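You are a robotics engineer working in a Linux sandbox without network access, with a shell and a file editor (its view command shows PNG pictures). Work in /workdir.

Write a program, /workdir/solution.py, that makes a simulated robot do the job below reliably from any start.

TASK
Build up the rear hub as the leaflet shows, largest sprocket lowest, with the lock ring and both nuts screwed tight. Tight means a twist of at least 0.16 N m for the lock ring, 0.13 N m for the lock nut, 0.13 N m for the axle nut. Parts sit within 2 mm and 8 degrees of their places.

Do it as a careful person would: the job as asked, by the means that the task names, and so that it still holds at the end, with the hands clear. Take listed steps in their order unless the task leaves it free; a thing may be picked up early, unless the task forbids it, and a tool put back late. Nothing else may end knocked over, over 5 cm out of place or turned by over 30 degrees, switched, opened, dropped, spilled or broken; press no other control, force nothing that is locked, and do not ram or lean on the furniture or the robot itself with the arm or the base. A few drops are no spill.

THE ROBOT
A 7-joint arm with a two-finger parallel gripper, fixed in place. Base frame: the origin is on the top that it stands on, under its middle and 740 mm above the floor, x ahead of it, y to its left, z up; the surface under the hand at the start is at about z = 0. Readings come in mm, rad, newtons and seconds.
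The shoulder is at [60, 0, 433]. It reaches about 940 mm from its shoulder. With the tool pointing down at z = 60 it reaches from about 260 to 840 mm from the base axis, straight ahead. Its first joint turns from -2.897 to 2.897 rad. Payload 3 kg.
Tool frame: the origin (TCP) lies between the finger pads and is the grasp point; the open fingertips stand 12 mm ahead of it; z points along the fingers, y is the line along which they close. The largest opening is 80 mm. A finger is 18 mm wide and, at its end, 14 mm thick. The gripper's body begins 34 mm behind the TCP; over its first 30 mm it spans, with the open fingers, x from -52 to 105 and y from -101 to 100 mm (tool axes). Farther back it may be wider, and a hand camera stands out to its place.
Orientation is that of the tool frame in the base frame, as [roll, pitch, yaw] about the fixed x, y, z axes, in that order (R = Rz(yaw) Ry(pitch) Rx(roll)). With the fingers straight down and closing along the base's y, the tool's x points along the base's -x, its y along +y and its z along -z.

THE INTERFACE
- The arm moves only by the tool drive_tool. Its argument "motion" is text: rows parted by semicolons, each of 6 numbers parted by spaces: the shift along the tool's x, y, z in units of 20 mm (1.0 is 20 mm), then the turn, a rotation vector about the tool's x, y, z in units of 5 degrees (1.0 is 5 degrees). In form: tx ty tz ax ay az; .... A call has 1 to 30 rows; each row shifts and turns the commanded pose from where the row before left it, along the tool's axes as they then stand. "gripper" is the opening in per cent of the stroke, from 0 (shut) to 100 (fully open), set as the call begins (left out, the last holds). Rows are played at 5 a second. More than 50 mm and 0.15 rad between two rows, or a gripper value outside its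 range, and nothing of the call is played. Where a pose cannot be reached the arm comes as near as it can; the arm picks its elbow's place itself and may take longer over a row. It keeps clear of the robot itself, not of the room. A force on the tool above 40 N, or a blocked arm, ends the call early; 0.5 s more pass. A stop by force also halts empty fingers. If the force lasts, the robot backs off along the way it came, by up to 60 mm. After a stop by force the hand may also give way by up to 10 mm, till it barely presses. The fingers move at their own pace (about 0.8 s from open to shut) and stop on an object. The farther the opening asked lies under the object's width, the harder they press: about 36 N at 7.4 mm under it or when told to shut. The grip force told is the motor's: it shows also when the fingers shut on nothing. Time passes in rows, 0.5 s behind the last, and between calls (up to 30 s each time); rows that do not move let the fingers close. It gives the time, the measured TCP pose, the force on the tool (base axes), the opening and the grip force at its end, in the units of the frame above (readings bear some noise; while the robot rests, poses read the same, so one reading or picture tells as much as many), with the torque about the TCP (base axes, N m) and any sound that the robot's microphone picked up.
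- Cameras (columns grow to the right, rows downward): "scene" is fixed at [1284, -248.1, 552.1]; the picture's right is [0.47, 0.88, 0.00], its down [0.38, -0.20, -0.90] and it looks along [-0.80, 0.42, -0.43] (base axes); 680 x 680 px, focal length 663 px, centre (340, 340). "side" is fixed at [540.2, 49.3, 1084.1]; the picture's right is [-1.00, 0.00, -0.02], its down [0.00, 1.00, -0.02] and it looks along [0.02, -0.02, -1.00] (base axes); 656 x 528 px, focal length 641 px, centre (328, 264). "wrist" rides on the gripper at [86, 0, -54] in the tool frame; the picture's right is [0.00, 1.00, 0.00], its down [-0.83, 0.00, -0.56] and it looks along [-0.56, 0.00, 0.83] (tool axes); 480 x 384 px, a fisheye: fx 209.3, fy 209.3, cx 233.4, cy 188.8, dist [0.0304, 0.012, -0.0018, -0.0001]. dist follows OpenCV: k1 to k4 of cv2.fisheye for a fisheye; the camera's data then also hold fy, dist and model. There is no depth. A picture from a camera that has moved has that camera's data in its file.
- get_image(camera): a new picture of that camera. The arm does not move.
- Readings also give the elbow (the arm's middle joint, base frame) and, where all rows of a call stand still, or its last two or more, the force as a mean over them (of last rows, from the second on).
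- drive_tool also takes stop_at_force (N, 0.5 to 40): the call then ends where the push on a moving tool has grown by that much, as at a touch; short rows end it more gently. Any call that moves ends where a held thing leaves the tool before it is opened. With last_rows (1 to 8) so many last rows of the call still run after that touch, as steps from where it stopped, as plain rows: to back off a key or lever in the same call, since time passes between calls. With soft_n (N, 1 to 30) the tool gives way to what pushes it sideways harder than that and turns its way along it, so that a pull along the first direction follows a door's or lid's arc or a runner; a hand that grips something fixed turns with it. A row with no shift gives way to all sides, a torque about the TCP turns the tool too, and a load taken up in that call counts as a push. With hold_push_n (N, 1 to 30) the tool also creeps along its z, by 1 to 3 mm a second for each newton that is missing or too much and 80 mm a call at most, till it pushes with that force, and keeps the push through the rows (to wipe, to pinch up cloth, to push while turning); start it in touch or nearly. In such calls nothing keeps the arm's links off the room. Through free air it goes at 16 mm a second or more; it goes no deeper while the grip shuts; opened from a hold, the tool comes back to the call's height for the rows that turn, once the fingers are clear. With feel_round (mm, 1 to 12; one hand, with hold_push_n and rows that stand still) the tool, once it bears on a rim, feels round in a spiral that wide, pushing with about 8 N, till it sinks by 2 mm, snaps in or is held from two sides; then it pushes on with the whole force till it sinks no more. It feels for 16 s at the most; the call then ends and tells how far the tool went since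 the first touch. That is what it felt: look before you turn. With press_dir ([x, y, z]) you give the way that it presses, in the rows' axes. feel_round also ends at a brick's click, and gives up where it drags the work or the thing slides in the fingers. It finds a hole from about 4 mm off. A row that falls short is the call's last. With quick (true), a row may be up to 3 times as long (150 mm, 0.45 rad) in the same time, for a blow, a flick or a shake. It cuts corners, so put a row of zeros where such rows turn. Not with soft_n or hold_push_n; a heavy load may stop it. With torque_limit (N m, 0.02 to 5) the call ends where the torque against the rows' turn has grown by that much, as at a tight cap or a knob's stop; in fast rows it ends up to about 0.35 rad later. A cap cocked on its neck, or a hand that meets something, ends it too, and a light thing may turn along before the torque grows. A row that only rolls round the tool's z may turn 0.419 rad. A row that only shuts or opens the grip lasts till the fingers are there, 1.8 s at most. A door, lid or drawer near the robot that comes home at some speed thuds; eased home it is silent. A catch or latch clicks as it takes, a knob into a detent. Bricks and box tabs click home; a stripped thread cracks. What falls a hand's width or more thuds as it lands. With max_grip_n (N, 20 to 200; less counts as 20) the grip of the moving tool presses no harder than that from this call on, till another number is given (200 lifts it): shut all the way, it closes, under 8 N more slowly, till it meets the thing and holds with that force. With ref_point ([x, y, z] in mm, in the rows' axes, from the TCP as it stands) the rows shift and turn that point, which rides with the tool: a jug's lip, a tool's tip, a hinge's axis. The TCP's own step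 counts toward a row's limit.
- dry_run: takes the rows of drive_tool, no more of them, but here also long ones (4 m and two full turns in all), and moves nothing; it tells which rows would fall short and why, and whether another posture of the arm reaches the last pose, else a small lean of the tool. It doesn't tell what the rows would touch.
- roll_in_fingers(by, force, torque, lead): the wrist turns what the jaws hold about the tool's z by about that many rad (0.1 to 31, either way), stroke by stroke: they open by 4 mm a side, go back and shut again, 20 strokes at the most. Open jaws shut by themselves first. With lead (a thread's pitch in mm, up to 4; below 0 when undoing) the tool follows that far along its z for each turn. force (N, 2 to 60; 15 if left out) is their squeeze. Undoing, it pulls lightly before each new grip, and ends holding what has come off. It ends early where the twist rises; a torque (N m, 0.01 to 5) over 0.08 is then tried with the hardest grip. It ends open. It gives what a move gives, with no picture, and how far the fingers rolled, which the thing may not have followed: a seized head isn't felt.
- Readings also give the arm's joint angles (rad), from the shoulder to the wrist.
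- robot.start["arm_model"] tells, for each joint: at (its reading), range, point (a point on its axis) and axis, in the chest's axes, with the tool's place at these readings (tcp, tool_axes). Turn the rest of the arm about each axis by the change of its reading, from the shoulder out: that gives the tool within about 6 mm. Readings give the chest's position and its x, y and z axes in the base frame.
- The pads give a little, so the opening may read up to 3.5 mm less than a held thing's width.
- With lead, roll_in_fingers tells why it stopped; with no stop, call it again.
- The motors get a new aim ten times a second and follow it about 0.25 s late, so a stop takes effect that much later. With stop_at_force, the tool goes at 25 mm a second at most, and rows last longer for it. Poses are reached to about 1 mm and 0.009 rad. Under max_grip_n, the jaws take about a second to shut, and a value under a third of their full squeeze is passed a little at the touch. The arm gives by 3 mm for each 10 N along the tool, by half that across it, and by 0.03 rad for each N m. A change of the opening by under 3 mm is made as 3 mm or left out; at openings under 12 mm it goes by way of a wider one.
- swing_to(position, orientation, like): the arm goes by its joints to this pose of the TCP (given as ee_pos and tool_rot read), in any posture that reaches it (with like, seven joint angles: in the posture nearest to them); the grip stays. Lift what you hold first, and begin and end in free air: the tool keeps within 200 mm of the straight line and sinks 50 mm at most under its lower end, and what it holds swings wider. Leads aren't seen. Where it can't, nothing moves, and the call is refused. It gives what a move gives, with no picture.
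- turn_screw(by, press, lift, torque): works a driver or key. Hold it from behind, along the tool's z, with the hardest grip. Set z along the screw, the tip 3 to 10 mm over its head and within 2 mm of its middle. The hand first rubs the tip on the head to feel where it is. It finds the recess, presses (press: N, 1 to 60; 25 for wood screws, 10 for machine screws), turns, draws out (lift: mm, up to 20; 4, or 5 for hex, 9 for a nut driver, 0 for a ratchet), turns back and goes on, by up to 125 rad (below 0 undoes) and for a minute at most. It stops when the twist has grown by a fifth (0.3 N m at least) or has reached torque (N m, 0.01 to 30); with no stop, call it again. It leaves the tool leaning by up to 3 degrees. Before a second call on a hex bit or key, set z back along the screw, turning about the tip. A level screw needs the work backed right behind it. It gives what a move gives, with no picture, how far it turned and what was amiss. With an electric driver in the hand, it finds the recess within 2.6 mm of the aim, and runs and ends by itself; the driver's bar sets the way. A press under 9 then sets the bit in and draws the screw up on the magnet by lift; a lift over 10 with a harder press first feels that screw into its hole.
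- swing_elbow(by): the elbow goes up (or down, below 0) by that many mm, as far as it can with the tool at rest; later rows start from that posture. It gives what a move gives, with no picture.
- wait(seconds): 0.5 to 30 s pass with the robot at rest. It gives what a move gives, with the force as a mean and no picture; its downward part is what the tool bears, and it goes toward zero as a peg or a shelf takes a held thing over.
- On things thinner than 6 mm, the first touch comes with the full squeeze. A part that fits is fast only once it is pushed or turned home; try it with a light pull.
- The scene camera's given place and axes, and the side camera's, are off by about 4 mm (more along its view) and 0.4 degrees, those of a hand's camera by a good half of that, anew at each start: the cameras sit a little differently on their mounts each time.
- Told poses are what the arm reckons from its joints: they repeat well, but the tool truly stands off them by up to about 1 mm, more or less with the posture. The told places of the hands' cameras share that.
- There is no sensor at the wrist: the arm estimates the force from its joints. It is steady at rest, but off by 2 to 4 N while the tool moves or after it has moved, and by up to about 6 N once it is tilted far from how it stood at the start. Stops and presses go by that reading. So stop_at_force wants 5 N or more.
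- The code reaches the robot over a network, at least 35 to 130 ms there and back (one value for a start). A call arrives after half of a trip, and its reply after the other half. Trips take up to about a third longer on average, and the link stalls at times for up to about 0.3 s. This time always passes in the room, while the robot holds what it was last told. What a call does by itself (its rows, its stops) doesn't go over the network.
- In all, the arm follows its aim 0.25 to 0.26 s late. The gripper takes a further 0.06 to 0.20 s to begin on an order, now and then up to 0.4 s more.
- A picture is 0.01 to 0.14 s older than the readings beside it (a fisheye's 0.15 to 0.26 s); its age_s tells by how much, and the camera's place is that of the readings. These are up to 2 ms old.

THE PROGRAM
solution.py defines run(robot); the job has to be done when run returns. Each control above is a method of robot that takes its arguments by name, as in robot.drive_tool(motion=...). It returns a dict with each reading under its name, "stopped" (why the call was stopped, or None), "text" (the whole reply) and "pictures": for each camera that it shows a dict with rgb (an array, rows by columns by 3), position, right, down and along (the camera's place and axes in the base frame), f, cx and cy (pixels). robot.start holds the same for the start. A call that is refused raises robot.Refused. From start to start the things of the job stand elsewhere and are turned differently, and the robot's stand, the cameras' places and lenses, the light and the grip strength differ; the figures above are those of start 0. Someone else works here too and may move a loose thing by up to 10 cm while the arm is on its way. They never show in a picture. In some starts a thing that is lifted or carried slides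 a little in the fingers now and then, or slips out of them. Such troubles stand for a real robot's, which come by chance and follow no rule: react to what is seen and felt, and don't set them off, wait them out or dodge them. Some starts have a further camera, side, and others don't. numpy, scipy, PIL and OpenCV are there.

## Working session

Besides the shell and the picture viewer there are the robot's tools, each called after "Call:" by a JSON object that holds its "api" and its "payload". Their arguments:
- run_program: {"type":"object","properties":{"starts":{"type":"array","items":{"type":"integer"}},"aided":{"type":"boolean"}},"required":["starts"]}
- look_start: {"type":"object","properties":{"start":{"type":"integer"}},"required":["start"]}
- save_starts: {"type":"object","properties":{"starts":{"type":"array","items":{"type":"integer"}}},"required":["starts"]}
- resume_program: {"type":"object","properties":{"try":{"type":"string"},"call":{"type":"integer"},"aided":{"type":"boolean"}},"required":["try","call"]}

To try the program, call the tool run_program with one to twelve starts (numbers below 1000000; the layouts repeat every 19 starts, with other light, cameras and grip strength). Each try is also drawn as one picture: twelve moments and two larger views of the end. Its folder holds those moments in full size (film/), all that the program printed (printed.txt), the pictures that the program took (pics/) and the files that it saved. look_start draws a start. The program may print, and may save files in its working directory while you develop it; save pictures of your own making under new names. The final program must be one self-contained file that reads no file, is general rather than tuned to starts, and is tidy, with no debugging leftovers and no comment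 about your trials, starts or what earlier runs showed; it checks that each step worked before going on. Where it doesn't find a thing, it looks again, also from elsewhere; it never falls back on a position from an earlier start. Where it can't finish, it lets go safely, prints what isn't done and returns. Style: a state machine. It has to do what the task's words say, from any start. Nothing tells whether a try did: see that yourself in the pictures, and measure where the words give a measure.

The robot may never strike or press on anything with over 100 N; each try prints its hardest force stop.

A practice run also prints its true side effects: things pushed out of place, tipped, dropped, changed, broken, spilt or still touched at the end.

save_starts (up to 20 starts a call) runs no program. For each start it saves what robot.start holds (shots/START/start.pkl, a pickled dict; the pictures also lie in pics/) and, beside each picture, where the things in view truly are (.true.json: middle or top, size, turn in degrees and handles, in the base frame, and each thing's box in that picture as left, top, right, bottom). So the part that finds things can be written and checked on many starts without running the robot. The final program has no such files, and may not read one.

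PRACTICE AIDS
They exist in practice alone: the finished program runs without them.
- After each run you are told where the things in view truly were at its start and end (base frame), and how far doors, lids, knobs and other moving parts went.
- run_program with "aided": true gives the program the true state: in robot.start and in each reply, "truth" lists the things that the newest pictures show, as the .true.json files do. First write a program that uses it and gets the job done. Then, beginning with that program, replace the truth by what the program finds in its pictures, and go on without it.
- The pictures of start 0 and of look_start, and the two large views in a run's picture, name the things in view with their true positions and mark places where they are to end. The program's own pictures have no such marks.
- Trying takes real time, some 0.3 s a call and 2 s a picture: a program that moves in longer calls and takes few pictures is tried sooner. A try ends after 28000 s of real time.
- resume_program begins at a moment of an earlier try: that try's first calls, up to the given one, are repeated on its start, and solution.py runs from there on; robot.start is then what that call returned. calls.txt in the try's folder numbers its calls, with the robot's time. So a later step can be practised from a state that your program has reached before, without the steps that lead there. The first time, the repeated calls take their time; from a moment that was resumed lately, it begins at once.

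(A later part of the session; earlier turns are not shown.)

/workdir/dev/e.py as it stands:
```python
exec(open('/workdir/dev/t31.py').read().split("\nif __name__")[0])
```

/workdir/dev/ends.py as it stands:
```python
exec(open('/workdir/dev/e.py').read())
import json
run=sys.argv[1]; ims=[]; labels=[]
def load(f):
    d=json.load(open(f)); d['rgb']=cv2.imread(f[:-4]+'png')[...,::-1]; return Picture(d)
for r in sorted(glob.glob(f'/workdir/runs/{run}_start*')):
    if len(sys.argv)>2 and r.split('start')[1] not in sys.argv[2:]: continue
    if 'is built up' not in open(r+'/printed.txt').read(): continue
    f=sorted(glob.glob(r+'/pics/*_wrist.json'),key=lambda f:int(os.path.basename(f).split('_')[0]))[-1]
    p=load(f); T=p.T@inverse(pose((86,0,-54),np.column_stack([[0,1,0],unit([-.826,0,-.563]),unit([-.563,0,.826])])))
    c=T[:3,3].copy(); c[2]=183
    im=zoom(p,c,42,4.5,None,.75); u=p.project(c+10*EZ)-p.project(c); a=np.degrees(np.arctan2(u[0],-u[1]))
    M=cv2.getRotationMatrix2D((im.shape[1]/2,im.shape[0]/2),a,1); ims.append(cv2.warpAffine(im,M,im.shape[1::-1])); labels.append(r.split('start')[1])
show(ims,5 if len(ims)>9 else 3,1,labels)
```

```bash
cd /workdir && python dev/tidy.py && cp solution.py dev/solution_039.py && diff solution.py dev/solution_037.py; grep -n "note(\|open(\|pickle\|truth" solution.py; grep -a "shade\|FOUND\|TROUBLE" runs/038_start157/log.txt | cut -c1-120
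```

```text
unused arg diameter_grip _part
2455 lines; longest 135
1526,1527c1526
<         """The pose in which the part, turned so, rests on the board or the table at this point.
<         A part that lies flat is borne by what is under its middle."""
---
>         """The pose in which the part, turned so, rests on the board or the table at this point."""
1529,1530c1528
<         borne_at = 0.3 * edges + 0.7 * edges.mean(0) if abs(R[2, 2]) > 0.995 else edges
<         return pose((*point[:2], (ground(borne_at) - edges[:, 2]).max() - 0.3), R)
---
>         return pose((*point[:2], (ground(edges) - edges[:, 2]).max() - 0.3), R)
 648.4 c452 FOUND axle sleeve 0.65 
 665.0 c458 FOUND lock ring 0.61 
 680.2 c462 FOUND dust seal 0.61 
 699.6 c469 FOUND axle nut 0.74 
 699.6 c469 shade 0.67 
 715.3 c473 FOUND axle nut 0.73 
 715.3 c473 shade 0.14 
 762.4 c494 FOUND lock ring 0.81 
1022.7 c581 FOUND axle sleeve 0.80 
1141.7 c642 FOUND lock nut 0.69 
1141.7 c642 shade 0.23 
```

Call:
{"api": "run_program", "payload": {"starts": [162,163,164,165,166,167,168,169,170,171]}}

```text
start 162: the program ran to its end; ended at 1621 s after 681 calls; force stops 0; side effects: none; picture: runs/039_start162/film.png
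truly, at the start (base frame, mm): spoke guard middle [654.0, 343.0, 71.0], turned -135.0 degrees; twenty-eight tooth sprocket middle [640.0, 399.0, 67.0], turned -135.0 degrees; sprocket spacer middle [441.0, 153.0, 27.0], turned -135.0 degrees; twenty-four tooth sprocket middle [561.0, 387.0, 59.0], turned -135.0 degrees; sprocket spacer middle [388.0, 100.0, 27.0], turned -135.0 degrees; twenty-one tooth sprocket middle [593.0, 475.0, 53.0], turned -135.0 degrees; sprocket spacer middle [334.0, 47.0, 27.0], turned -135.0 degrees; eighteen tooth sprocket middle [500.0, 433.0, 47.0], turned -135.0 degrees; sprocket spacer middle [388.0, 206.0, 27.0], turned -135.0 degrees; sixteen tooth sprocket middle [545.0, 523.0, 43.0], turned -135.0 degrees; sprocket spacer middle [334.0, 153.0, 27.0], turned -135.0 degrees; fourteen tooth sprocket middle [453.0, 481.0, 39.0], turned -135.0 degrees; sprocket spacer middle [281.0, 100.0, 27.0], turned -135.0 degrees; twelve tooth sprocket middle [502.0, 551.0, 35.0], turned -135.0 degrees; dust seal middle [302.0, 211.0, 13.0], turned -54.0 degrees; axle sleeve middle [267.0, 310.0, 15.0], turned -134.0 degrees
truly, at the end (base frame, mm): spoke guard middle [464.0, 288.0, 128.0], turned 21.0 degrees; twenty-eight tooth sprocket middle [464.0, 288.0, 130.0], turned 22.0 degrees; sprocket spacer middle [464.0, 288.0, 132.0], turned -139.0 degrees; twenty-four tooth sprocket middle [464.0, 288.0, 135.0], turned 22.0 degrees; sprocket spacer middle [464.0, 288.0, 137.0], turned -139.0 degrees; twenty-one tooth sprocket middle [464.0, 288.0, 140.0], turned 22.0 degrees; sprocket spacer middle [464.0, 288.0, 142.0], turned -139.0 degrees; eighteen tooth sprocket middle [464.0, 288.0, 145.0], turned -98.0 degrees; sprocket spacer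 middle [464.0, 288.0, 147.0], turned -139.0 degrees; sixteen tooth sprocket middle [464.0, 288.0, 150.0], turned -98.0 degrees; sprocket spacer middle [464.0, 288.0, 152.0], turned -139.0 degrees; fourteen tooth sprocket middle [464.0, 288.0, 154.0], turned -98.0 degrees; sprocket spacer middle [464.0, 288.0, 157.0], turned -139.0 degrees; twelve tooth sprocket middle [464.0, 288.0, 159.0], turned -98.0 degrees; dust seal middle [464.0, 288.0, 173.0], turned -130.0 degrees; axle sleeve middle [464.0, 288.0, 182.0], turned 149.0 degrees
The hub is built up. Twists felt: lock ring 0.30 N m, lock nut 0.27 N m, axle nut 0.27 N m.

start 163: the program ran to its end; ended at 2254 s after 1002 calls; force stops 1, the hardest at 40 N; side effects: none; picture: runs/039_start163/film.png
truly, at the start (base frame, mm): spoke guard middle [654.0, 343.0, 71.0], turned -135.0 degrees; twenty-eight tooth sprocket middle [640.0, 399.0, 67.0], turned -135.0 degrees; sprocket spacer middle [441.0, 153.0, 27.0], turned -135.0 degrees; twenty-four tooth sprocket middle [561.0, 387.0, 59.0], turned -135.0 degrees; sprocket spacer middle [388.0, 100.0, 27.0], turned -135.0 degrees; twenty-one tooth sprocket middle [593.0, 475.0, 53.0], turned -135.0 degrees; sprocket spacer middle [334.0, 47.0, 27.0], turned -135.0 degrees; eighteen tooth sprocket middle [500.0, 433.0, 47.0], turned -135.0 degrees; sprocket spacer middle [388.0, 206.0, 27.0], turned -135.0 degrees; sixteen tooth sprocket middle [545.0, 523.0, 43.0], turned -135.0 degrees; sprocket spacer middle [334.0, 153.0, 27.0], turned -135.0 degrees; fourteen tooth sprocket middle [453.0, 481.0, 39.0], turned -135.0 degrees; sprocket spacer middle [281.0, 100.0, 27.0], turned -135.0 degrees; twelve tooth sprocket middle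 [502.0, 551.0, 35.0], turned -135.0 degrees; dust seal middle [329.0, 233.0, 13.0], turned -48.0 degrees; axle sleeve middle [388.0, 399.0, 15.0], turned -125.0 degrees
truly, at the end (base frame, mm): spoke guard middle [463.0, 286.0, 128.0], turned 26.0 degrees; twenty-eight tooth sprocket middle [463.0, 286.0, 130.0], turned 25.0 degrees; sprocket spacer middle [463.0, 286.0, 132.0], turned -135.0 degrees; twenty-four tooth sprocket middle [463.0, 286.0, 135.0], turned 24.0 degrees; sprocket spacer middle [463.0, 286.0, 137.0], turned -136.0 degrees; twenty-one tooth sprocket middle [463.0, 286.0, 140.0], turned -135.0 degrees; sprocket spacer middle [463.0, 286.0, 142.0], turned -131.0 degrees; eighteen tooth sprocket middle [463.0, 286.0, 145.0], turned -96.0 degrees; sprocket spacer middle [463.0, 286.0, 147.0], turned -135.0 degrees; sixteen tooth sprocket middle [463.0, 286.0, 149.0], turned -95.0 degrees; sprocket spacer middle [463.0, 286.0, 152.0], turned -135.0 degrees; fourteen tooth sprocket middle [463.0, 286.0, 154.0], turned -96.0 degrees; sprocket spacer middle [463.0, 286.0, 157.0], turned -135.0 degrees; twelve tooth sprocket middle [463.0, 286.0, 159.0], turned 64.0 degrees; dust seal middle [463.0, 286.0, 173.0], turned -152.0 degrees; axle sleeve middle [463.0, 286.0, 182.0], turned -51.0 degrees
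Setback with the 21 tooth sprocket: the 21 tooth sprocket does not go on.
Setback with the 12 tooth sprocket: the arm was stopped: stopped in row 6: the held thing left the tool.
Setback with the 12 tooth sprocket: the arm was stopped: stopped in row 2: the held thing left the tool.
Setback with the 12 tooth sprocket: the fingers have missed the 12 tooth sprocket.
Setback with the 12 tooth sprocket: the arm was stopped: stopped in row 2: the held thing left the tool.
The hub is built up. Twists felt: lock ring 0.30 N m, lock nut 0.27 N m, axle nut 0.27 N m.

start 164: the program ran to its end; ended at 1735 s after 766 calls; force stops 0; side effects: none; picture: runs/039_start164/film.png
truly, at the start (base frame, mm): spoke guard middle [705.0, -120.0, 71.0], turned -180.0 degrees; twenty-eight tooth sprocket middle [735.0, -70.0, 67.0], turned -180.0 degrees; sprocket spacer middle [420.0, -103.0, 27.0], turned -180.0 degrees; twenty-four tooth sprocket middle [670.0, -23.0, 59.0], turned -180.0 degrees; sprocket spacer middle [345.0, -103.0, 27.0], turned -180.0 degrees; twenty-one tooth sprocket middle [755.0, 17.0, 53.0], turned -180.0 degrees; sprocket spacer middle [270.0, -103.0, 27.0], turned -180.0 degrees; eighteen tooth sprocket middle [660.0, 53.0, 47.0], turned -180.0 degrees; sprocket spacer middle [420.0, -28.0, 27.0], turned -180.0 degrees; sixteen tooth sprocket middle [755.0, 85.0, 43.0], turned 180.0 degrees; sprocket spacer middle [345.0, -28.0, 27.0], turned -180.0 degrees; fourteen tooth sprocket middle [660.0, 120.0, 39.0], turned -180.0 degrees; sprocket spacer middle [270.0, -28.0, 27.0], turned -180.0 degrees; twelve tooth sprocket middle [745.0, 135.0, 35.0], turned -180.0 degrees; dust seal middle [441.0, 70.0, 13.0], turned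 169.0 degrees; axle sleeve middle [191.0, 113.0, 6.0], turned 63.0 degrees
truly, at the end (base frame, mm): spoke guard middle [530.0, -25.0, 128.0], turned -1.0 degrees; twenty-eight tooth sprocket middle [530.0, -25.0, 130.0], turned -20.0 degrees; sprocket spacer middle [530.0, -25.0, 132.0], turned 178.0 degrees; twenty-four tooth sprocket middle [530.0, -25.0, 135.0], turned -21.0 degrees; sprocket spacer middle [530.0, -25.0, 137.0], turned 179.0 degrees; twenty-one tooth sprocket middle [530.0, -25.0, 140.0], turned -140.0 degrees; sprocket spacer middle [530.0, -25.0, 142.0], turned 179.0 degrees; eighteen tooth sprocket middle [530.0, -25.0, 145.0], turned -141.0 degrees; sprocket spacer middle [530.0, -25.0, 147.0], turned 179.0 degrees; sixteen tooth sprocket middle [530.0, -25.0, 149.0], turned -140.0 degrees; sprocket spacer middle [530.0, -25.0, 152.0], turned 180.0 degrees; fourteen tooth sprocket middle [530.0, -25.0, 154.0], turned -141.0 degrees; sprocket spacer middle [530.0, -25.0, 157.0], turned 179.0 degrees; twelve tooth sprocket middle [530.0, -25.0, 159.0], turned -141.0 degrees; dust seal middle [530.0, -25.0, 173.0], turned 79.0 degrees; axle sleeve middle [531.0, -25.0, 182.0], turned -27.0 degrees
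Setback with the 21 tooth sprocket: the 21 tooth sprocket does not go on.
The hub is built up. Twists felt: lock ring 0.30 N m, lock nut 0.27 N m, axle nut 0.27 N m.

start 165: the program ran to its end; ended at 1575 s after 697 calls; force stops 0; side effects: none; picture: runs/039_start165/film.png
truly, at the start (base frame, mm): spoke guard middle [343.0, -654.0, 71.0], turned 135.0 degrees; twenty-eight tooth sprocket middle [400.0, -640.0, 67.0], turned 135.0 degrees; sprocket spacer middle [154.0, -440.0, 27.0], turned 135.0 degrees; twenty-four tooth sprocket middle [387.0, -561.0, 59.0], turned 135.0 degrees; sprocket spacer middle [101.0, -387.0, 27.0], turned 135.0 degrees; twenty-one tooth sprocket middle [475.0, -592.0, 53.0], turned 135.0 degrees; sprocket spacer middle [48.0, -334.0, 27.0], turned 135.0 degrees; eighteen tooth sprocket middle [434.0, -500.0, 47.0], turned 135.0 degrees; sprocket spacer middle [207.0, -387.0, 27.0], turned 135.0 degrees; sixteen tooth sprocket middle [523.0, -544.0, 43.0], turned 135.0 degrees; sprocket spacer middle [154.0, -334.0, 27.0], turned 135.0 degrees; fourteen tooth sprocket middle [481.0, -452.0, 39.0], turned 135.0 degrees; sprocket spacer middle [101.0, -281.0, 27.0], turned 135.0 degrees; twelve tooth sprocket middle [552.0, -502.0, 35.0], turned 135.0 degrees; dust seal middle [393.0, -321.0, 13.0], turned 82.0 degrees; axle sleeve middle [374.0, -275.0, 8.0], turned 133.0 degrees
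truly, at the end (base frame, mm): spoke guard middle [286.0, -462.0, 128.0], turned -64.0 degrees; twenty-eight tooth sprocket middle [286.0, -462.0, 130.0], turned -65.0 degrees; sprocket spacer middle [286.0, -462.0, 132.0], turned 137.0 degrees; twenty-four tooth sprocket middle [286.0, -462.0, 135.0], turned -65.0 degrees; sprocket spacer middle [286.0, -462.0, 137.0], turned 135.0 degrees; twenty-one tooth sprocket middle [286.0, -462.0, 140.0], turned -65.0 degrees; sprocket spacer middle [286.0, -462.0, 142.0], turned 135.0 degrees; eighteen tooth sprocket middle [286.0, -462.0, 145.0], turned 175.0 degrees; sprocket spacer middle [286.0, -462.0, 147.0], turned 135.0 degrees; sixteen tooth sprocket middle [286.0, -462.0, 149.0], turned 135.0 degrees; sprocket spacer middle [286.0, -462.0, 152.0], turned 134.0 degrees; fourteen tooth sprocket middle [286.0, -462.0, 154.0], turned 136.0 degrees; sprocket spacer middle [286.0, -462.0, 157.0], turned 135.0 degrees; twelve tooth sprocket middle [286.0, -462.0, 159.0], turned 136.0 degrees; dust seal middle [286.0, -463.0, 173.0], turned 158.0 degrees; axle sleeve middle [286.0, -462.0, 182.0], turned 64.0 degrees
The hub is built up. Twists felt: lock ring 0.30 N m, lock nut 0.27 N m, axle nut 0.27 N m.

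start 166: the program ran to its end; ended at 1604 s after 703 calls; force stops 0; side effects: none; picture: runs/039_start166/film.png
truly, at the start (base frame, mm): spoke guard middle [345.0, 170.0, 71.0], turned 0.0 degrees; twenty-eight tooth sprocket middle [315.0, 120.0, 67.0], turned 0.0 degrees; sprocket spacer middle [630.0, 153.0, 27.0], turned 0.0 degrees; twenty-four tooth sprocket middle [380.0, 73.0, 59.0], turned 0.0 degrees; sprocket spacer middle [705.0, 153.0, 27.0], turned 0.0 degrees; twenty-one tooth sprocket middle [295.0, 33.0, 53.0], turned 0.0 degrees; sprocket spacer middle [780.0, 153.0, 27.0], turned 0.0 degrees; eighteen tooth sprocket middle [390.0, -3.0, 47.0], turned 0.0 degrees; sprocket spacer middle [630.0, 78.0, 27.0], turned 0.0 degrees; sixteen tooth sprocket middle [295.0, -35.0, 43.0], turned 0.0 degrees; sprocket spacer middle [705.0, 78.0, 27.0], turned 0.0 degrees; fourteen tooth sprocket middle [390.0, -70.0, 39.0], turned 0.0 degrees; sprocket spacer middle [780.0, 78.0, 27.0], turned 0.0 degrees; twelve tooth sprocket middle [305.0, -85.0, 35.0], turned 0.0 degrees; dust seal middle [705.0, 0.0, 13.0], turned 0.0 degrees; axle sleeve middle [733.0, 40.0, 15.0], turned -22.0 degrees
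truly, at the end (base frame, mm): spoke guard middle [520.0, 74.0, 128.0], turned 60.0 degrees; twenty-eight tooth sprocket middle [520.0, 74.0, 130.0], turned 80.0 degrees; sprocket spacer middle [520.0, 74.0, 132.0], turned 0.0 degrees; twenty-four tooth sprocket middle [520.0, 74.0, 135.0], turned 81.0 degrees; sprocket spacer middle [520.0, 74.0, 137.0], turned -3.0 degrees; twenty-one tooth sprocket middle [520.0, 74.0, 140.0], turned 81.0 degrees; sprocket spacer middle [520.0, 74.0, 142.0], turned -2.0 degrees; eighteen tooth sprocket middle [520.0, 74.0, 145.0], turned 0.0 degrees; sprocket spacer middle [520.0, 74.0, 147.0], turned 0.0 degrees; sixteen tooth sprocket middle [520.0, 74.0, 150.0], turned 0.0 degrees; sprocket spacer middle [520.0, 74.0, 152.0], turned 0.0 degrees; fourteen tooth sprocket middle [520.0, 74.0, 154.0], turned 40.0 degrees; sprocket spacer middle [520.0, 74.0, 157.0], turned 0.0 degrees; twelve tooth sprocket middle [520.0, 74.0, 159.0], turned 40.0 degrees; dust seal middle [520.0, 74.0, 173.0], turned -90.0 degrees; axle sleeve middle [520.0, 74.0, 182.0], turned -112.0 degrees
The hub is built up. Twists felt: lock ring 0.30 N m, lock nut 0.18 N m, axle nut 0.27 N m.

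start 167: the program ran to its end; ended at 1576 s after 701 calls; force stops 0; side effects: none; picture: runs/039_start167/film.png
truly, at the start (base frame, mm): spoke guard middle [345.0, 170.0, 71.0], turned 0.0 degrees; twenty-eight tooth sprocket middle [315.0, 120.0, 67.0], turned 0.0 degrees; sprocket spacer middle [630.0, 153.0, 27.0], turned 0.0 degrees; twenty-four tooth sprocket middle [380.0, 73.0, 59.0], turned 0.0 degrees; sprocket spacer middle [705.0, 153.0, 27.0], turned 0.0 degrees; twenty-one tooth sprocket middle [295.0, 33.0, 53.0], turned 0.0 degrees; sprocket spacer middle [780.0, 153.0, 27.0], turned 0.0 degrees; eighteen tooth sprocket middle [390.0, -3.0, 47.0], turned 0.0 degrees; sprocket spacer middle [630.0, 78.0, 27.0], turned 0.0 degrees; sixteen tooth sprocket middle [295.0, -35.0, 43.0], turned 0.0 degrees; sprocket spacer middle [705.0, 78.0, 27.0], turned 0.0 degrees; fourteen tooth sprocket middle [390.0, -70.0, 39.0], turned 0.0 degrees; sprocket spacer middle [780.0, 78.0, 27.0], turned 0.0 degrees; twelve tooth sprocket middle [305.0, -85.0, 35.0], turned 0.0 degrees; dust seal middle [863.0, 189.0, 4.0], turned 3.0 degrees; axle sleeve middle [697.0, 48.0, 15.0], turned -121.0 degrees
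truly, at the end (base frame, mm): spoke guard middle [520.0, 75.0, 128.0], turned 40.0 degrees; twenty-eight tooth sprocket middle [520.0, 75.0, 130.0], turned 80.0 degrees; sprocket spacer middle [520.0, 75.0, 132.0], turned 0.0 degrees; twenty-four tooth sprocket middle [520.0, 75.0, 135.0], turned 79.0 degrees; sprocket spacer middle [520.0, 75.0, 137.0], turned 0.0 degrees; twenty-one tooth sprocket middle [520.0, 75.0, 140.0], turned 81.0 degrees; sprocket spacer middle [520.0, 75.0, 142.0], turned 0.0 degrees; eighteen tooth sprocket middle [520.0, 75.0, 145.0], turned 40.0 degrees; sprocket spacer middle [520.0, 75.0, 147.0], turned 0.0 degrees; sixteen tooth sprocket middle [520.0, 75.0, 150.0], turned 0.0 degrees; sprocket spacer middle [519.0, 75.0, 152.0], turned 1.0 degrees; fourteen tooth sprocket middle [520.0, 75.0, 154.0], turned 40.0 degrees; sprocket spacer middle [520.0, 75.0, 157.0], turned 0.0 degrees; twelve tooth sprocket middle [520.0, 75.0, 159.0], turned 40.0 degrees; dust seal middle [520.0, 75.0, 173.0], turned -87.0 degrees; axle sleeve middle [520.0, 75.0, 182.0], turned 149.0 degrees
The hub is built up. Twists felt: lock ring 0.30 N m, lock nut 0.27 N m, axle nut 0.27 N m.

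start 168: the program ran to its end; ended at 1704 s after 760 calls; force stops 0; side effects: none; picture: runs/039_start168/film.png
truly, at the start (base frame, mm): spoke guard middle [343.0, -654.0, 71.0], turned 135.0 degrees; twenty-eight tooth sprocket middle [400.0, -640.0, 67.0], turned 135.0 degrees; sprocket spacer middle [154.0, -440.0, 27.0], turned 135.0 degrees; twenty-four tooth sprocket middle [387.0, -561.0, 59.0], turned 135.0 degrees; sprocket spacer middle [101.0, -387.0, 27.0], turned 135.0 degrees; twenty-one tooth sprocket middle [475.0, -592.0, 53.0], turned 135.0 degrees; sprocket spacer middle [48.0, -334.0, 27.0], turned 135.0 degrees; eighteen tooth sprocket middle [434.0, -500.0, 47.0], turned 135.0 degrees; sprocket spacer middle [207.0, -387.0, 27.0], turned 135.0 degrees; sixteen tooth sprocket middle [523.0, -544.0, 43.0], turned 135.0 degrees; sprocket spacer middle [154.0, -334.0, 27.0], turned 135.0 degrees; fourteen tooth sprocket middle [481.0, -452.0, 39.0], turned 135.0 degrees; sprocket spacer middle [101.0, -281.0, 27.0], turned 135.0 degrees; twelve tooth sprocket middle [552.0, -502.0, 35.0], turned 135.0 degrees; dust seal middle [416.0, -330.0, 10.0], turned 146.0 degrees; axle sleeve middle [45.0, -237.0, 6.0], turned -46.0 degrees
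truly, at the end (base frame, mm): spoke guard middle [287.0, -463.0, 128.0], turned -65.0 degrees; twenty-eight tooth sprocket middle [286.0, -463.0, 130.0], turned -66.0 degrees; sprocket spacer middle [286.0, -463.0, 132.0], turned 133.0 degrees; twenty-four tooth sprocket middle [287.0, -463.0, 135.0], turned -66.0 degrees; sprocket spacer middle [286.0, -463.0, 137.0], turned 134.0 degrees; twenty-one tooth sprocket middle [287.0, -463.0, 140.0], turned -66.0 degrees; sprocket spacer middle [287.0, -463.0, 142.0], turned 134.0 degrees; eighteen tooth sprocket middle [286.0, -463.0, 145.0], turned 174.0 degrees; sprocket spacer middle [286.0, -463.0, 147.0], turned 134.0 degrees; sixteen tooth sprocket middle [286.0, -463.0, 149.0], turned 134.0 degrees; sprocket spacer middle [286.0, -463.0, 152.0], turned 134.0 degrees; fourteen tooth sprocket middle [286.0, -463.0, 154.0], turned 174.0 degrees; sprocket spacer middle [286.0, -463.0, 157.0], turned 134.0 degrees; twelve tooth sprocket middle [286.0, -463.0, 159.0], turned 174.0 degrees; dust seal middle [286.0, -463.0, 173.0], turned -2.0 degrees; axle sleeve middle [287.0, -463.0, 182.0], turned 98.0 degrees
Setback with the axle sleeve: the arm was stopped: the held thing left the tool.
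The hub is built up. Twists felt: lock ring 0.30 N m, lock nut 0.27 N m, axle nut 0.27 N m.

start 169: the program ran to its end; ended at 1869 s after 823 calls; force stops 0; side effects: none; picture: runs/039_start169/film.png
truly, at the start (base frame, mm): spoke guard middle [30.0, 345.0, 71.0], turned 90.0 degrees; twenty-eight tooth sprocket middle [80.0, 315.0, 67.0], turned 90.0 degrees; sprocket spacer middle [47.0, 630.0, 27.0], turned 90.0 degrees; twenty-four tooth sprocket middle [127.0, 380.0, 59.0], turned 90.0 degrees; sprocket spacer middle [47.0, 705.0, 27.0], turned 90.0 degrees; twenty-one tooth sprocket middle [167.0, 295.0, 53.0], turned 90.0 degrees; sprocket spacer middle [47.0, 780.0, 27.0], turned 90.0 degrees; eighteen tooth sprocket middle [203.0, 390.0, 47.0], turned 90.0 degrees; sprocket spacer middle [122.0, 630.0, 27.0], turned 90.0 degrees; sixteen tooth sprocket middle [235.0, 295.0, 43.0], turned 90.0 degrees; sprocket spacer middle [122.0, 705.0, 27.0], turned 90.0 degrees; fourteen tooth sprocket middle [270.0, 390.0, 39.0], turned 90.0 degrees; sprocket spacer middle [122.0, 780.0, 27.0], turned 90.0 degrees; twelve tooth sprocket middle [285.0, 305.0, 35.0], turned 90.0 degrees; dust seal middle [200.0, 705.0, 13.0], turned 90.0 degrees; axle sleeve middle [269.0, 556.0, 15.0], turned -170.0 degrees
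truly, at the end (base frame, mm): spoke guard middle [125.0, 520.0, 128.0], turned 130.0 degrees; twenty-eight tooth sprocket middle [125.0, 520.0, 130.0], turned -70.0 degrees; sprocket spacer middle [125.0, 520.0, 132.0], turned 90.0 degrees; twenty-four tooth sprocket middle [126.0, 520.0, 135.0], turned -111.0 degrees; sprocket spacer middle [126.0, 520.0, 137.0], turned 88.0 degrees; twenty-one tooth sprocket middle [126.0, 520.0, 140.0], turned 170.0 degrees; sprocket spacer middle [126.0, 520.0, 142.0], turned 90.0 degrees; eighteen tooth sprocket middle [125.0, 520.0, 145.0], turned -150.0 degrees; sprocket spacer middle [126.0, 519.0, 147.0], turned 90.0 degrees; sixteen tooth sprocket middle [125.0, 520.0, 150.0], turned 90.0 degrees; sprocket spacer middle [125.0, 520.0, 152.0], turned 90.0 degrees; fourteen tooth sprocket middle [126.0, 520.0, 154.0], turned 49.0 degrees; sprocket spacer middle [125.0, 520.0, 157.0], turned 90.0 degrees; twelve tooth sprocket middle [125.0, 520.0, 159.0], turned -110.0 degrees; dust seal middle [125.0, 520.0, 173.0], turned 51.0 degrees; axle sleeve middle [126.0, 519.0, 182.0], turned 95.0 degrees
The hub is built up. Twists felt: lock ring 0.30 N m, lock nut 0.27 N m, axle nut 0.27 N m.

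start 170: the program ran to its end; ended at 1542 s after 675 calls; force stops 0; side effects: none; picture: runs/039_start170/film.png
truly, at the start (base frame, mm): spoke guard middle [345.0, 170.0, 71.0], turned 0.0 degrees; twenty-eight tooth sprocket middle [315.0, 120.0, 67.0], turned 0.0 degrees; sprocket spacer middle [630.0, 153.0, 27.0], turned 0.0 degrees; twenty-four tooth sprocket middle [380.0, 73.0, 59.0], turned 0.0 degrees; sprocket spacer middle [705.0, 153.0, 27.0], turned 0.0 degrees; twenty-one tooth sprocket middle [295.0, 33.0, 53.0], turned 0.0 degrees; sprocket spacer middle [780.0, 153.0, 27.0], turned 0.0 degrees; eighteen tooth sprocket middle [390.0, -3.0, 47.0], turned 0.0 degrees; sprocket spacer middle [630.0, 78.0, 27.0], turned 0.0 degrees; sixteen tooth sprocket middle [295.0, -35.0, 43.0], turned 0.0 degrees; sprocket spacer middle [705.0, 78.0, 27.0], turned 0.0 degrees; fourteen tooth sprocket middle [390.0, -70.0, 39.0], turned 0.0 degrees; sprocket spacer middle [780.0, 78.0, 27.0], turned 0.0 degrees; twelve tooth sprocket middle [305.0, -85.0, 35.0], turned 0.0 degrees; dust seal middle [524.0, -91.0, 13.0], turned -106.0 degrees; axle sleeve middle [809.0, 114.0, 15.0], turned -22.0 degrees
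truly, at the end (base frame, mm): spoke guard middle [520.0, 75.0, 128.0], turned 60.0 degrees; twenty-eight tooth sprocket middle [520.0, 75.0, 130.0], turned 80.0 degrees; sprocket spacer middle [520.0, 74.0, 132.0], turned 0.0 degrees; twenty-four tooth sprocket middle [520.0, 74.0, 135.0], turned 80.0 degrees; sprocket spacer middle [520.0, 74.0, 137.0], turned 0.0 degrees; twenty-one tooth sprocket middle [520.0, 75.0, 140.0], turned 80.0 degrees; sprocket spacer middle [520.0, 74.0, 142.0], turned 1.0 degrees; eighteen tooth sprocket middle [520.0, 75.0, 145.0], turned 40.0 degrees; sprocket spacer middle [520.0, 74.0, 147.0], turned 1.0 degrees; sixteen tooth sprocket middle [520.0, 75.0, 149.0], turned 161.0 degrees; sprocket spacer middle [520.0, 75.0, 152.0], turned 0.0 degrees; fourteen tooth sprocket middle [520.0, 74.0, 154.0], turned 40.0 degrees; sprocket spacer middle [520.0, 75.0, 157.0], turned 0.0 degrees; twelve tooth sprocket middle [520.0, 75.0, 159.0], turned 40.0 degrees; dust seal middle [520.0, 75.0, 173.0], turned 166.0 degrees; axle sleeve middle [520.0, 74.0, 182.0], turned -111.0 degrees
The hub is built up. Twists felt: lock ring 0.30 N m, lock nut 0.27 N m, axle nut 0.27 N m.

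start 171: the program ran to its end; ended at 1650 s after 768 calls; force stops 0; side effects: none; picture: runs/039_start171/film.png
truly, at the start (base frame, mm): spoke guard middle [345.0, 170.0, 71.0], turned 0.0 degrees; twenty-eight tooth sprocket middle [315.0, 120.0, 67.0], turned 0.0 degrees; sprocket spacer middle [630.0, 153.0, 27.0], turned 0.0 degrees; twenty-four tooth sprocket middle [380.0, 73.0, 59.0], turned 0.0 degrees; sprocket spacer middle [705.0, 153.0, 27.0], turned 0.0 degrees; twenty-one tooth sprocket middle [295.0, 33.0, 53.0], turned 0.0 degrees; sprocket spacer middle [780.0, 153.0, 27.0], turned 0.0 degrees; eighteen tooth sprocket middle [390.0, -3.0, 47.0], turned 0.0 degrees; sprocket spacer middle [630.0, 78.0, 27.0], turned 0.0 degrees; sixteen tooth sprocket middle [295.0, -35.0, 43.0], turned 0.0 degrees; sprocket spacer middle [705.0, 78.0, 27.0], turned 0.0 degrees; fourteen tooth sprocket middle [390.0, -70.0, 39.0], turned 0.0 degrees; sprocket spacer middle [780.0, 78.0, 27.0], turned 0.0 degrees; twelve tooth sprocket middle [305.0, -85.0, 35.0], turned 0.0 degrees; dust seal middle [678.0, -110.0, 11.0], turned -9.0 degrees; axle sleeve middle [723.0, -114.0, 10.0], turned 45.0 degrees
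truly, at the end (base frame, mm): spoke guard middle [520.0, 74.0, 128.0], turned 40.0 degrees; twenty-eight tooth sprocket middle [520.0, 74.0, 130.0], turned 80.0 degrees; sprocket spacer middle [520.0, 74.0, 132.0], turned 0.0 degrees; twenty-four tooth sprocket middle [520.0, 74.0, 135.0], turned 80.0 degrees; sprocket spacer middle [520.0, 74.0, 137.0], turned 1.0 degrees; twenty-one tooth sprocket middle [520.0, 75.0, 140.0], turned 80.0 degrees; sprocket spacer middle [520.0, 74.0, 142.0], turned 0.0 degrees; eighteen tooth sprocket middle [520.0, 74.0, 145.0], turned 40.0 degrees; sprocket spacer middle [520.0, 74.0, 147.0], turned 0.0 degrees; sixteen tooth sprocket middle [520.0, 74.0, 149.0], turned 0.0 degrees; sprocket spacer middle [520.0, 74.0, 152.0], turned 0.0 degrees; fourteen tooth sprocket middle [520.0, 74.0, 154.0], turned 40.0 degrees; sprocket spacer middle [520.0, 74.0, 157.0], turned 0.0 degrees; twelve tooth sprocket middle [520.0, 74.0, 159.0], turned 39.0 degrees; dust seal middle [520.0, 74.0, 173.0], turned 80.0 degrees; axle sleeve middle [520.0, 74.0, 182.0], turned 146.0 degrees
Setback with the washer: the washer does not go home.
The hub is built up. Twists felt: lock ring 0.30 N m, lock nut 0.27 N m, axle nut 0.27 N m.
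```

```bash
cd /workdir && python dev/ends.py 039 && cmp solution.py dev/solution_039.py && echo same
```

```text
same
```

View /workdir/v/m.png

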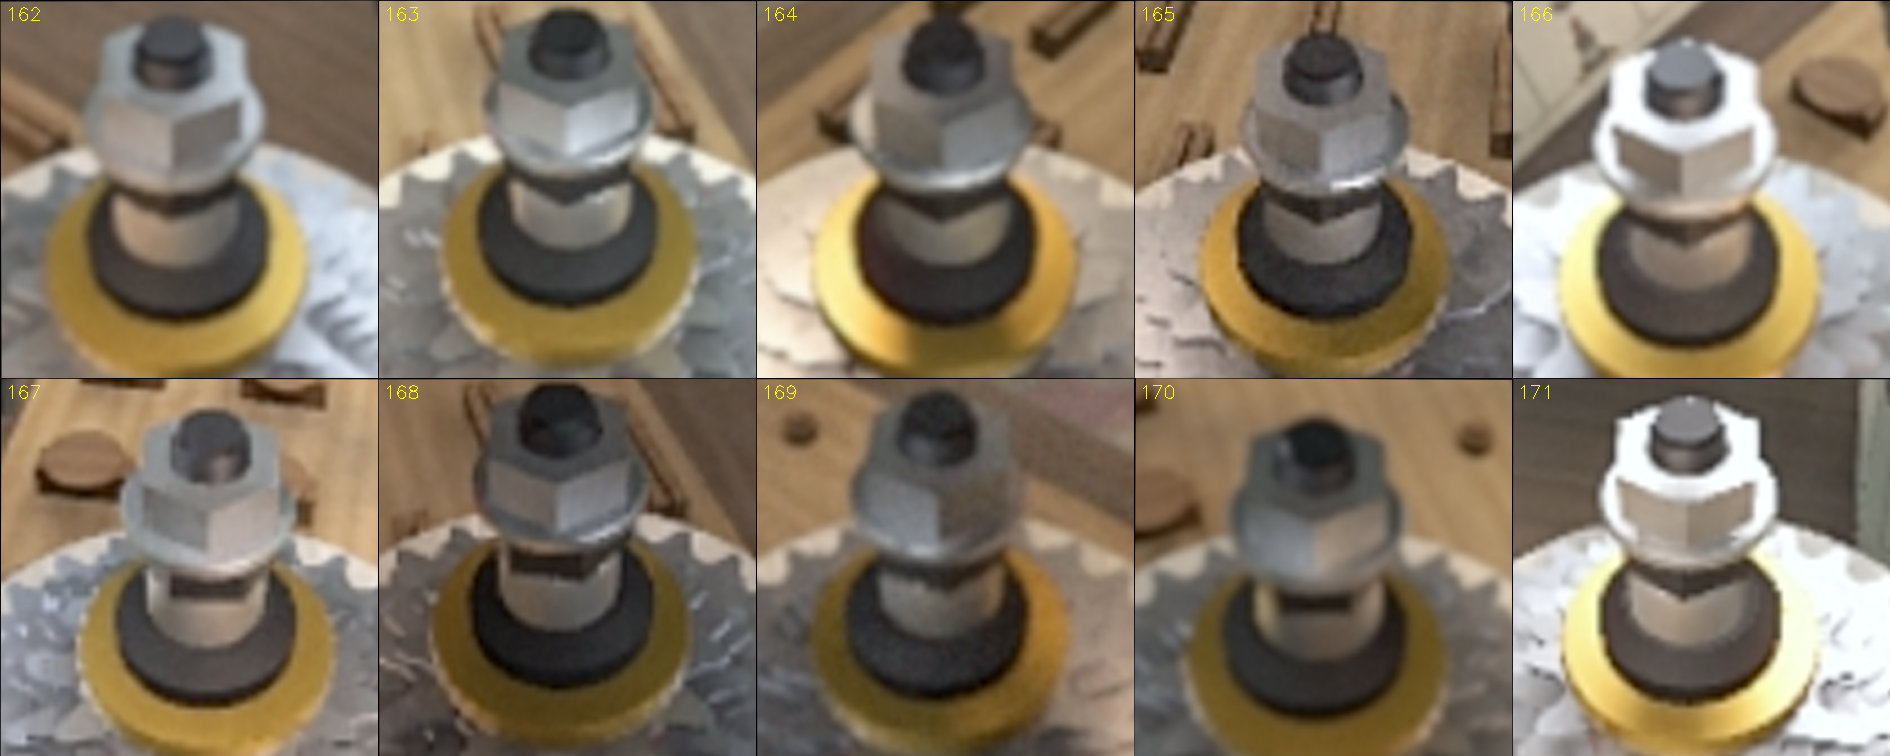

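View /workdir/runs/039_start163/film.png

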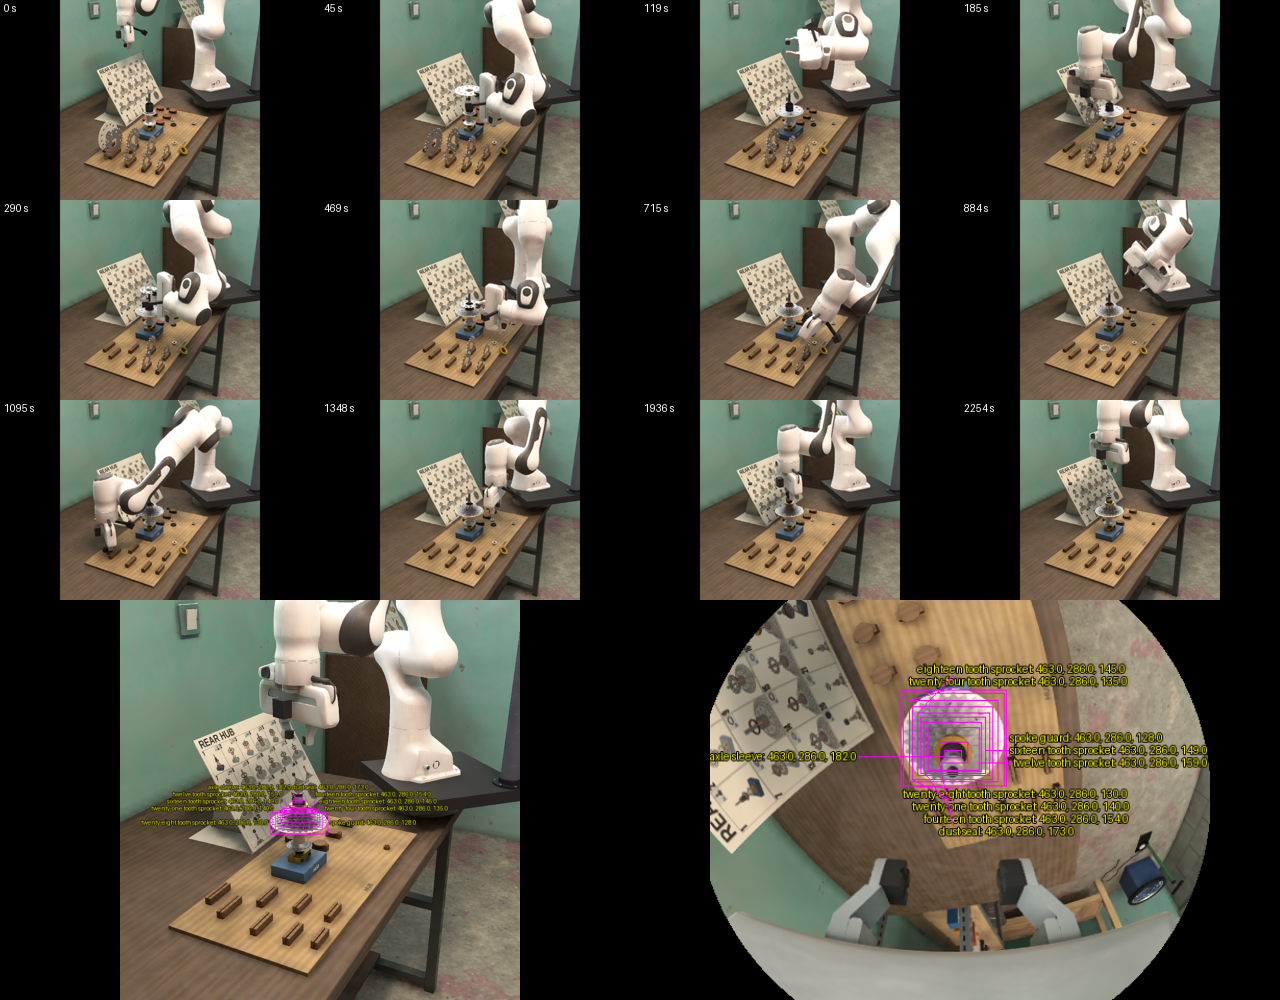

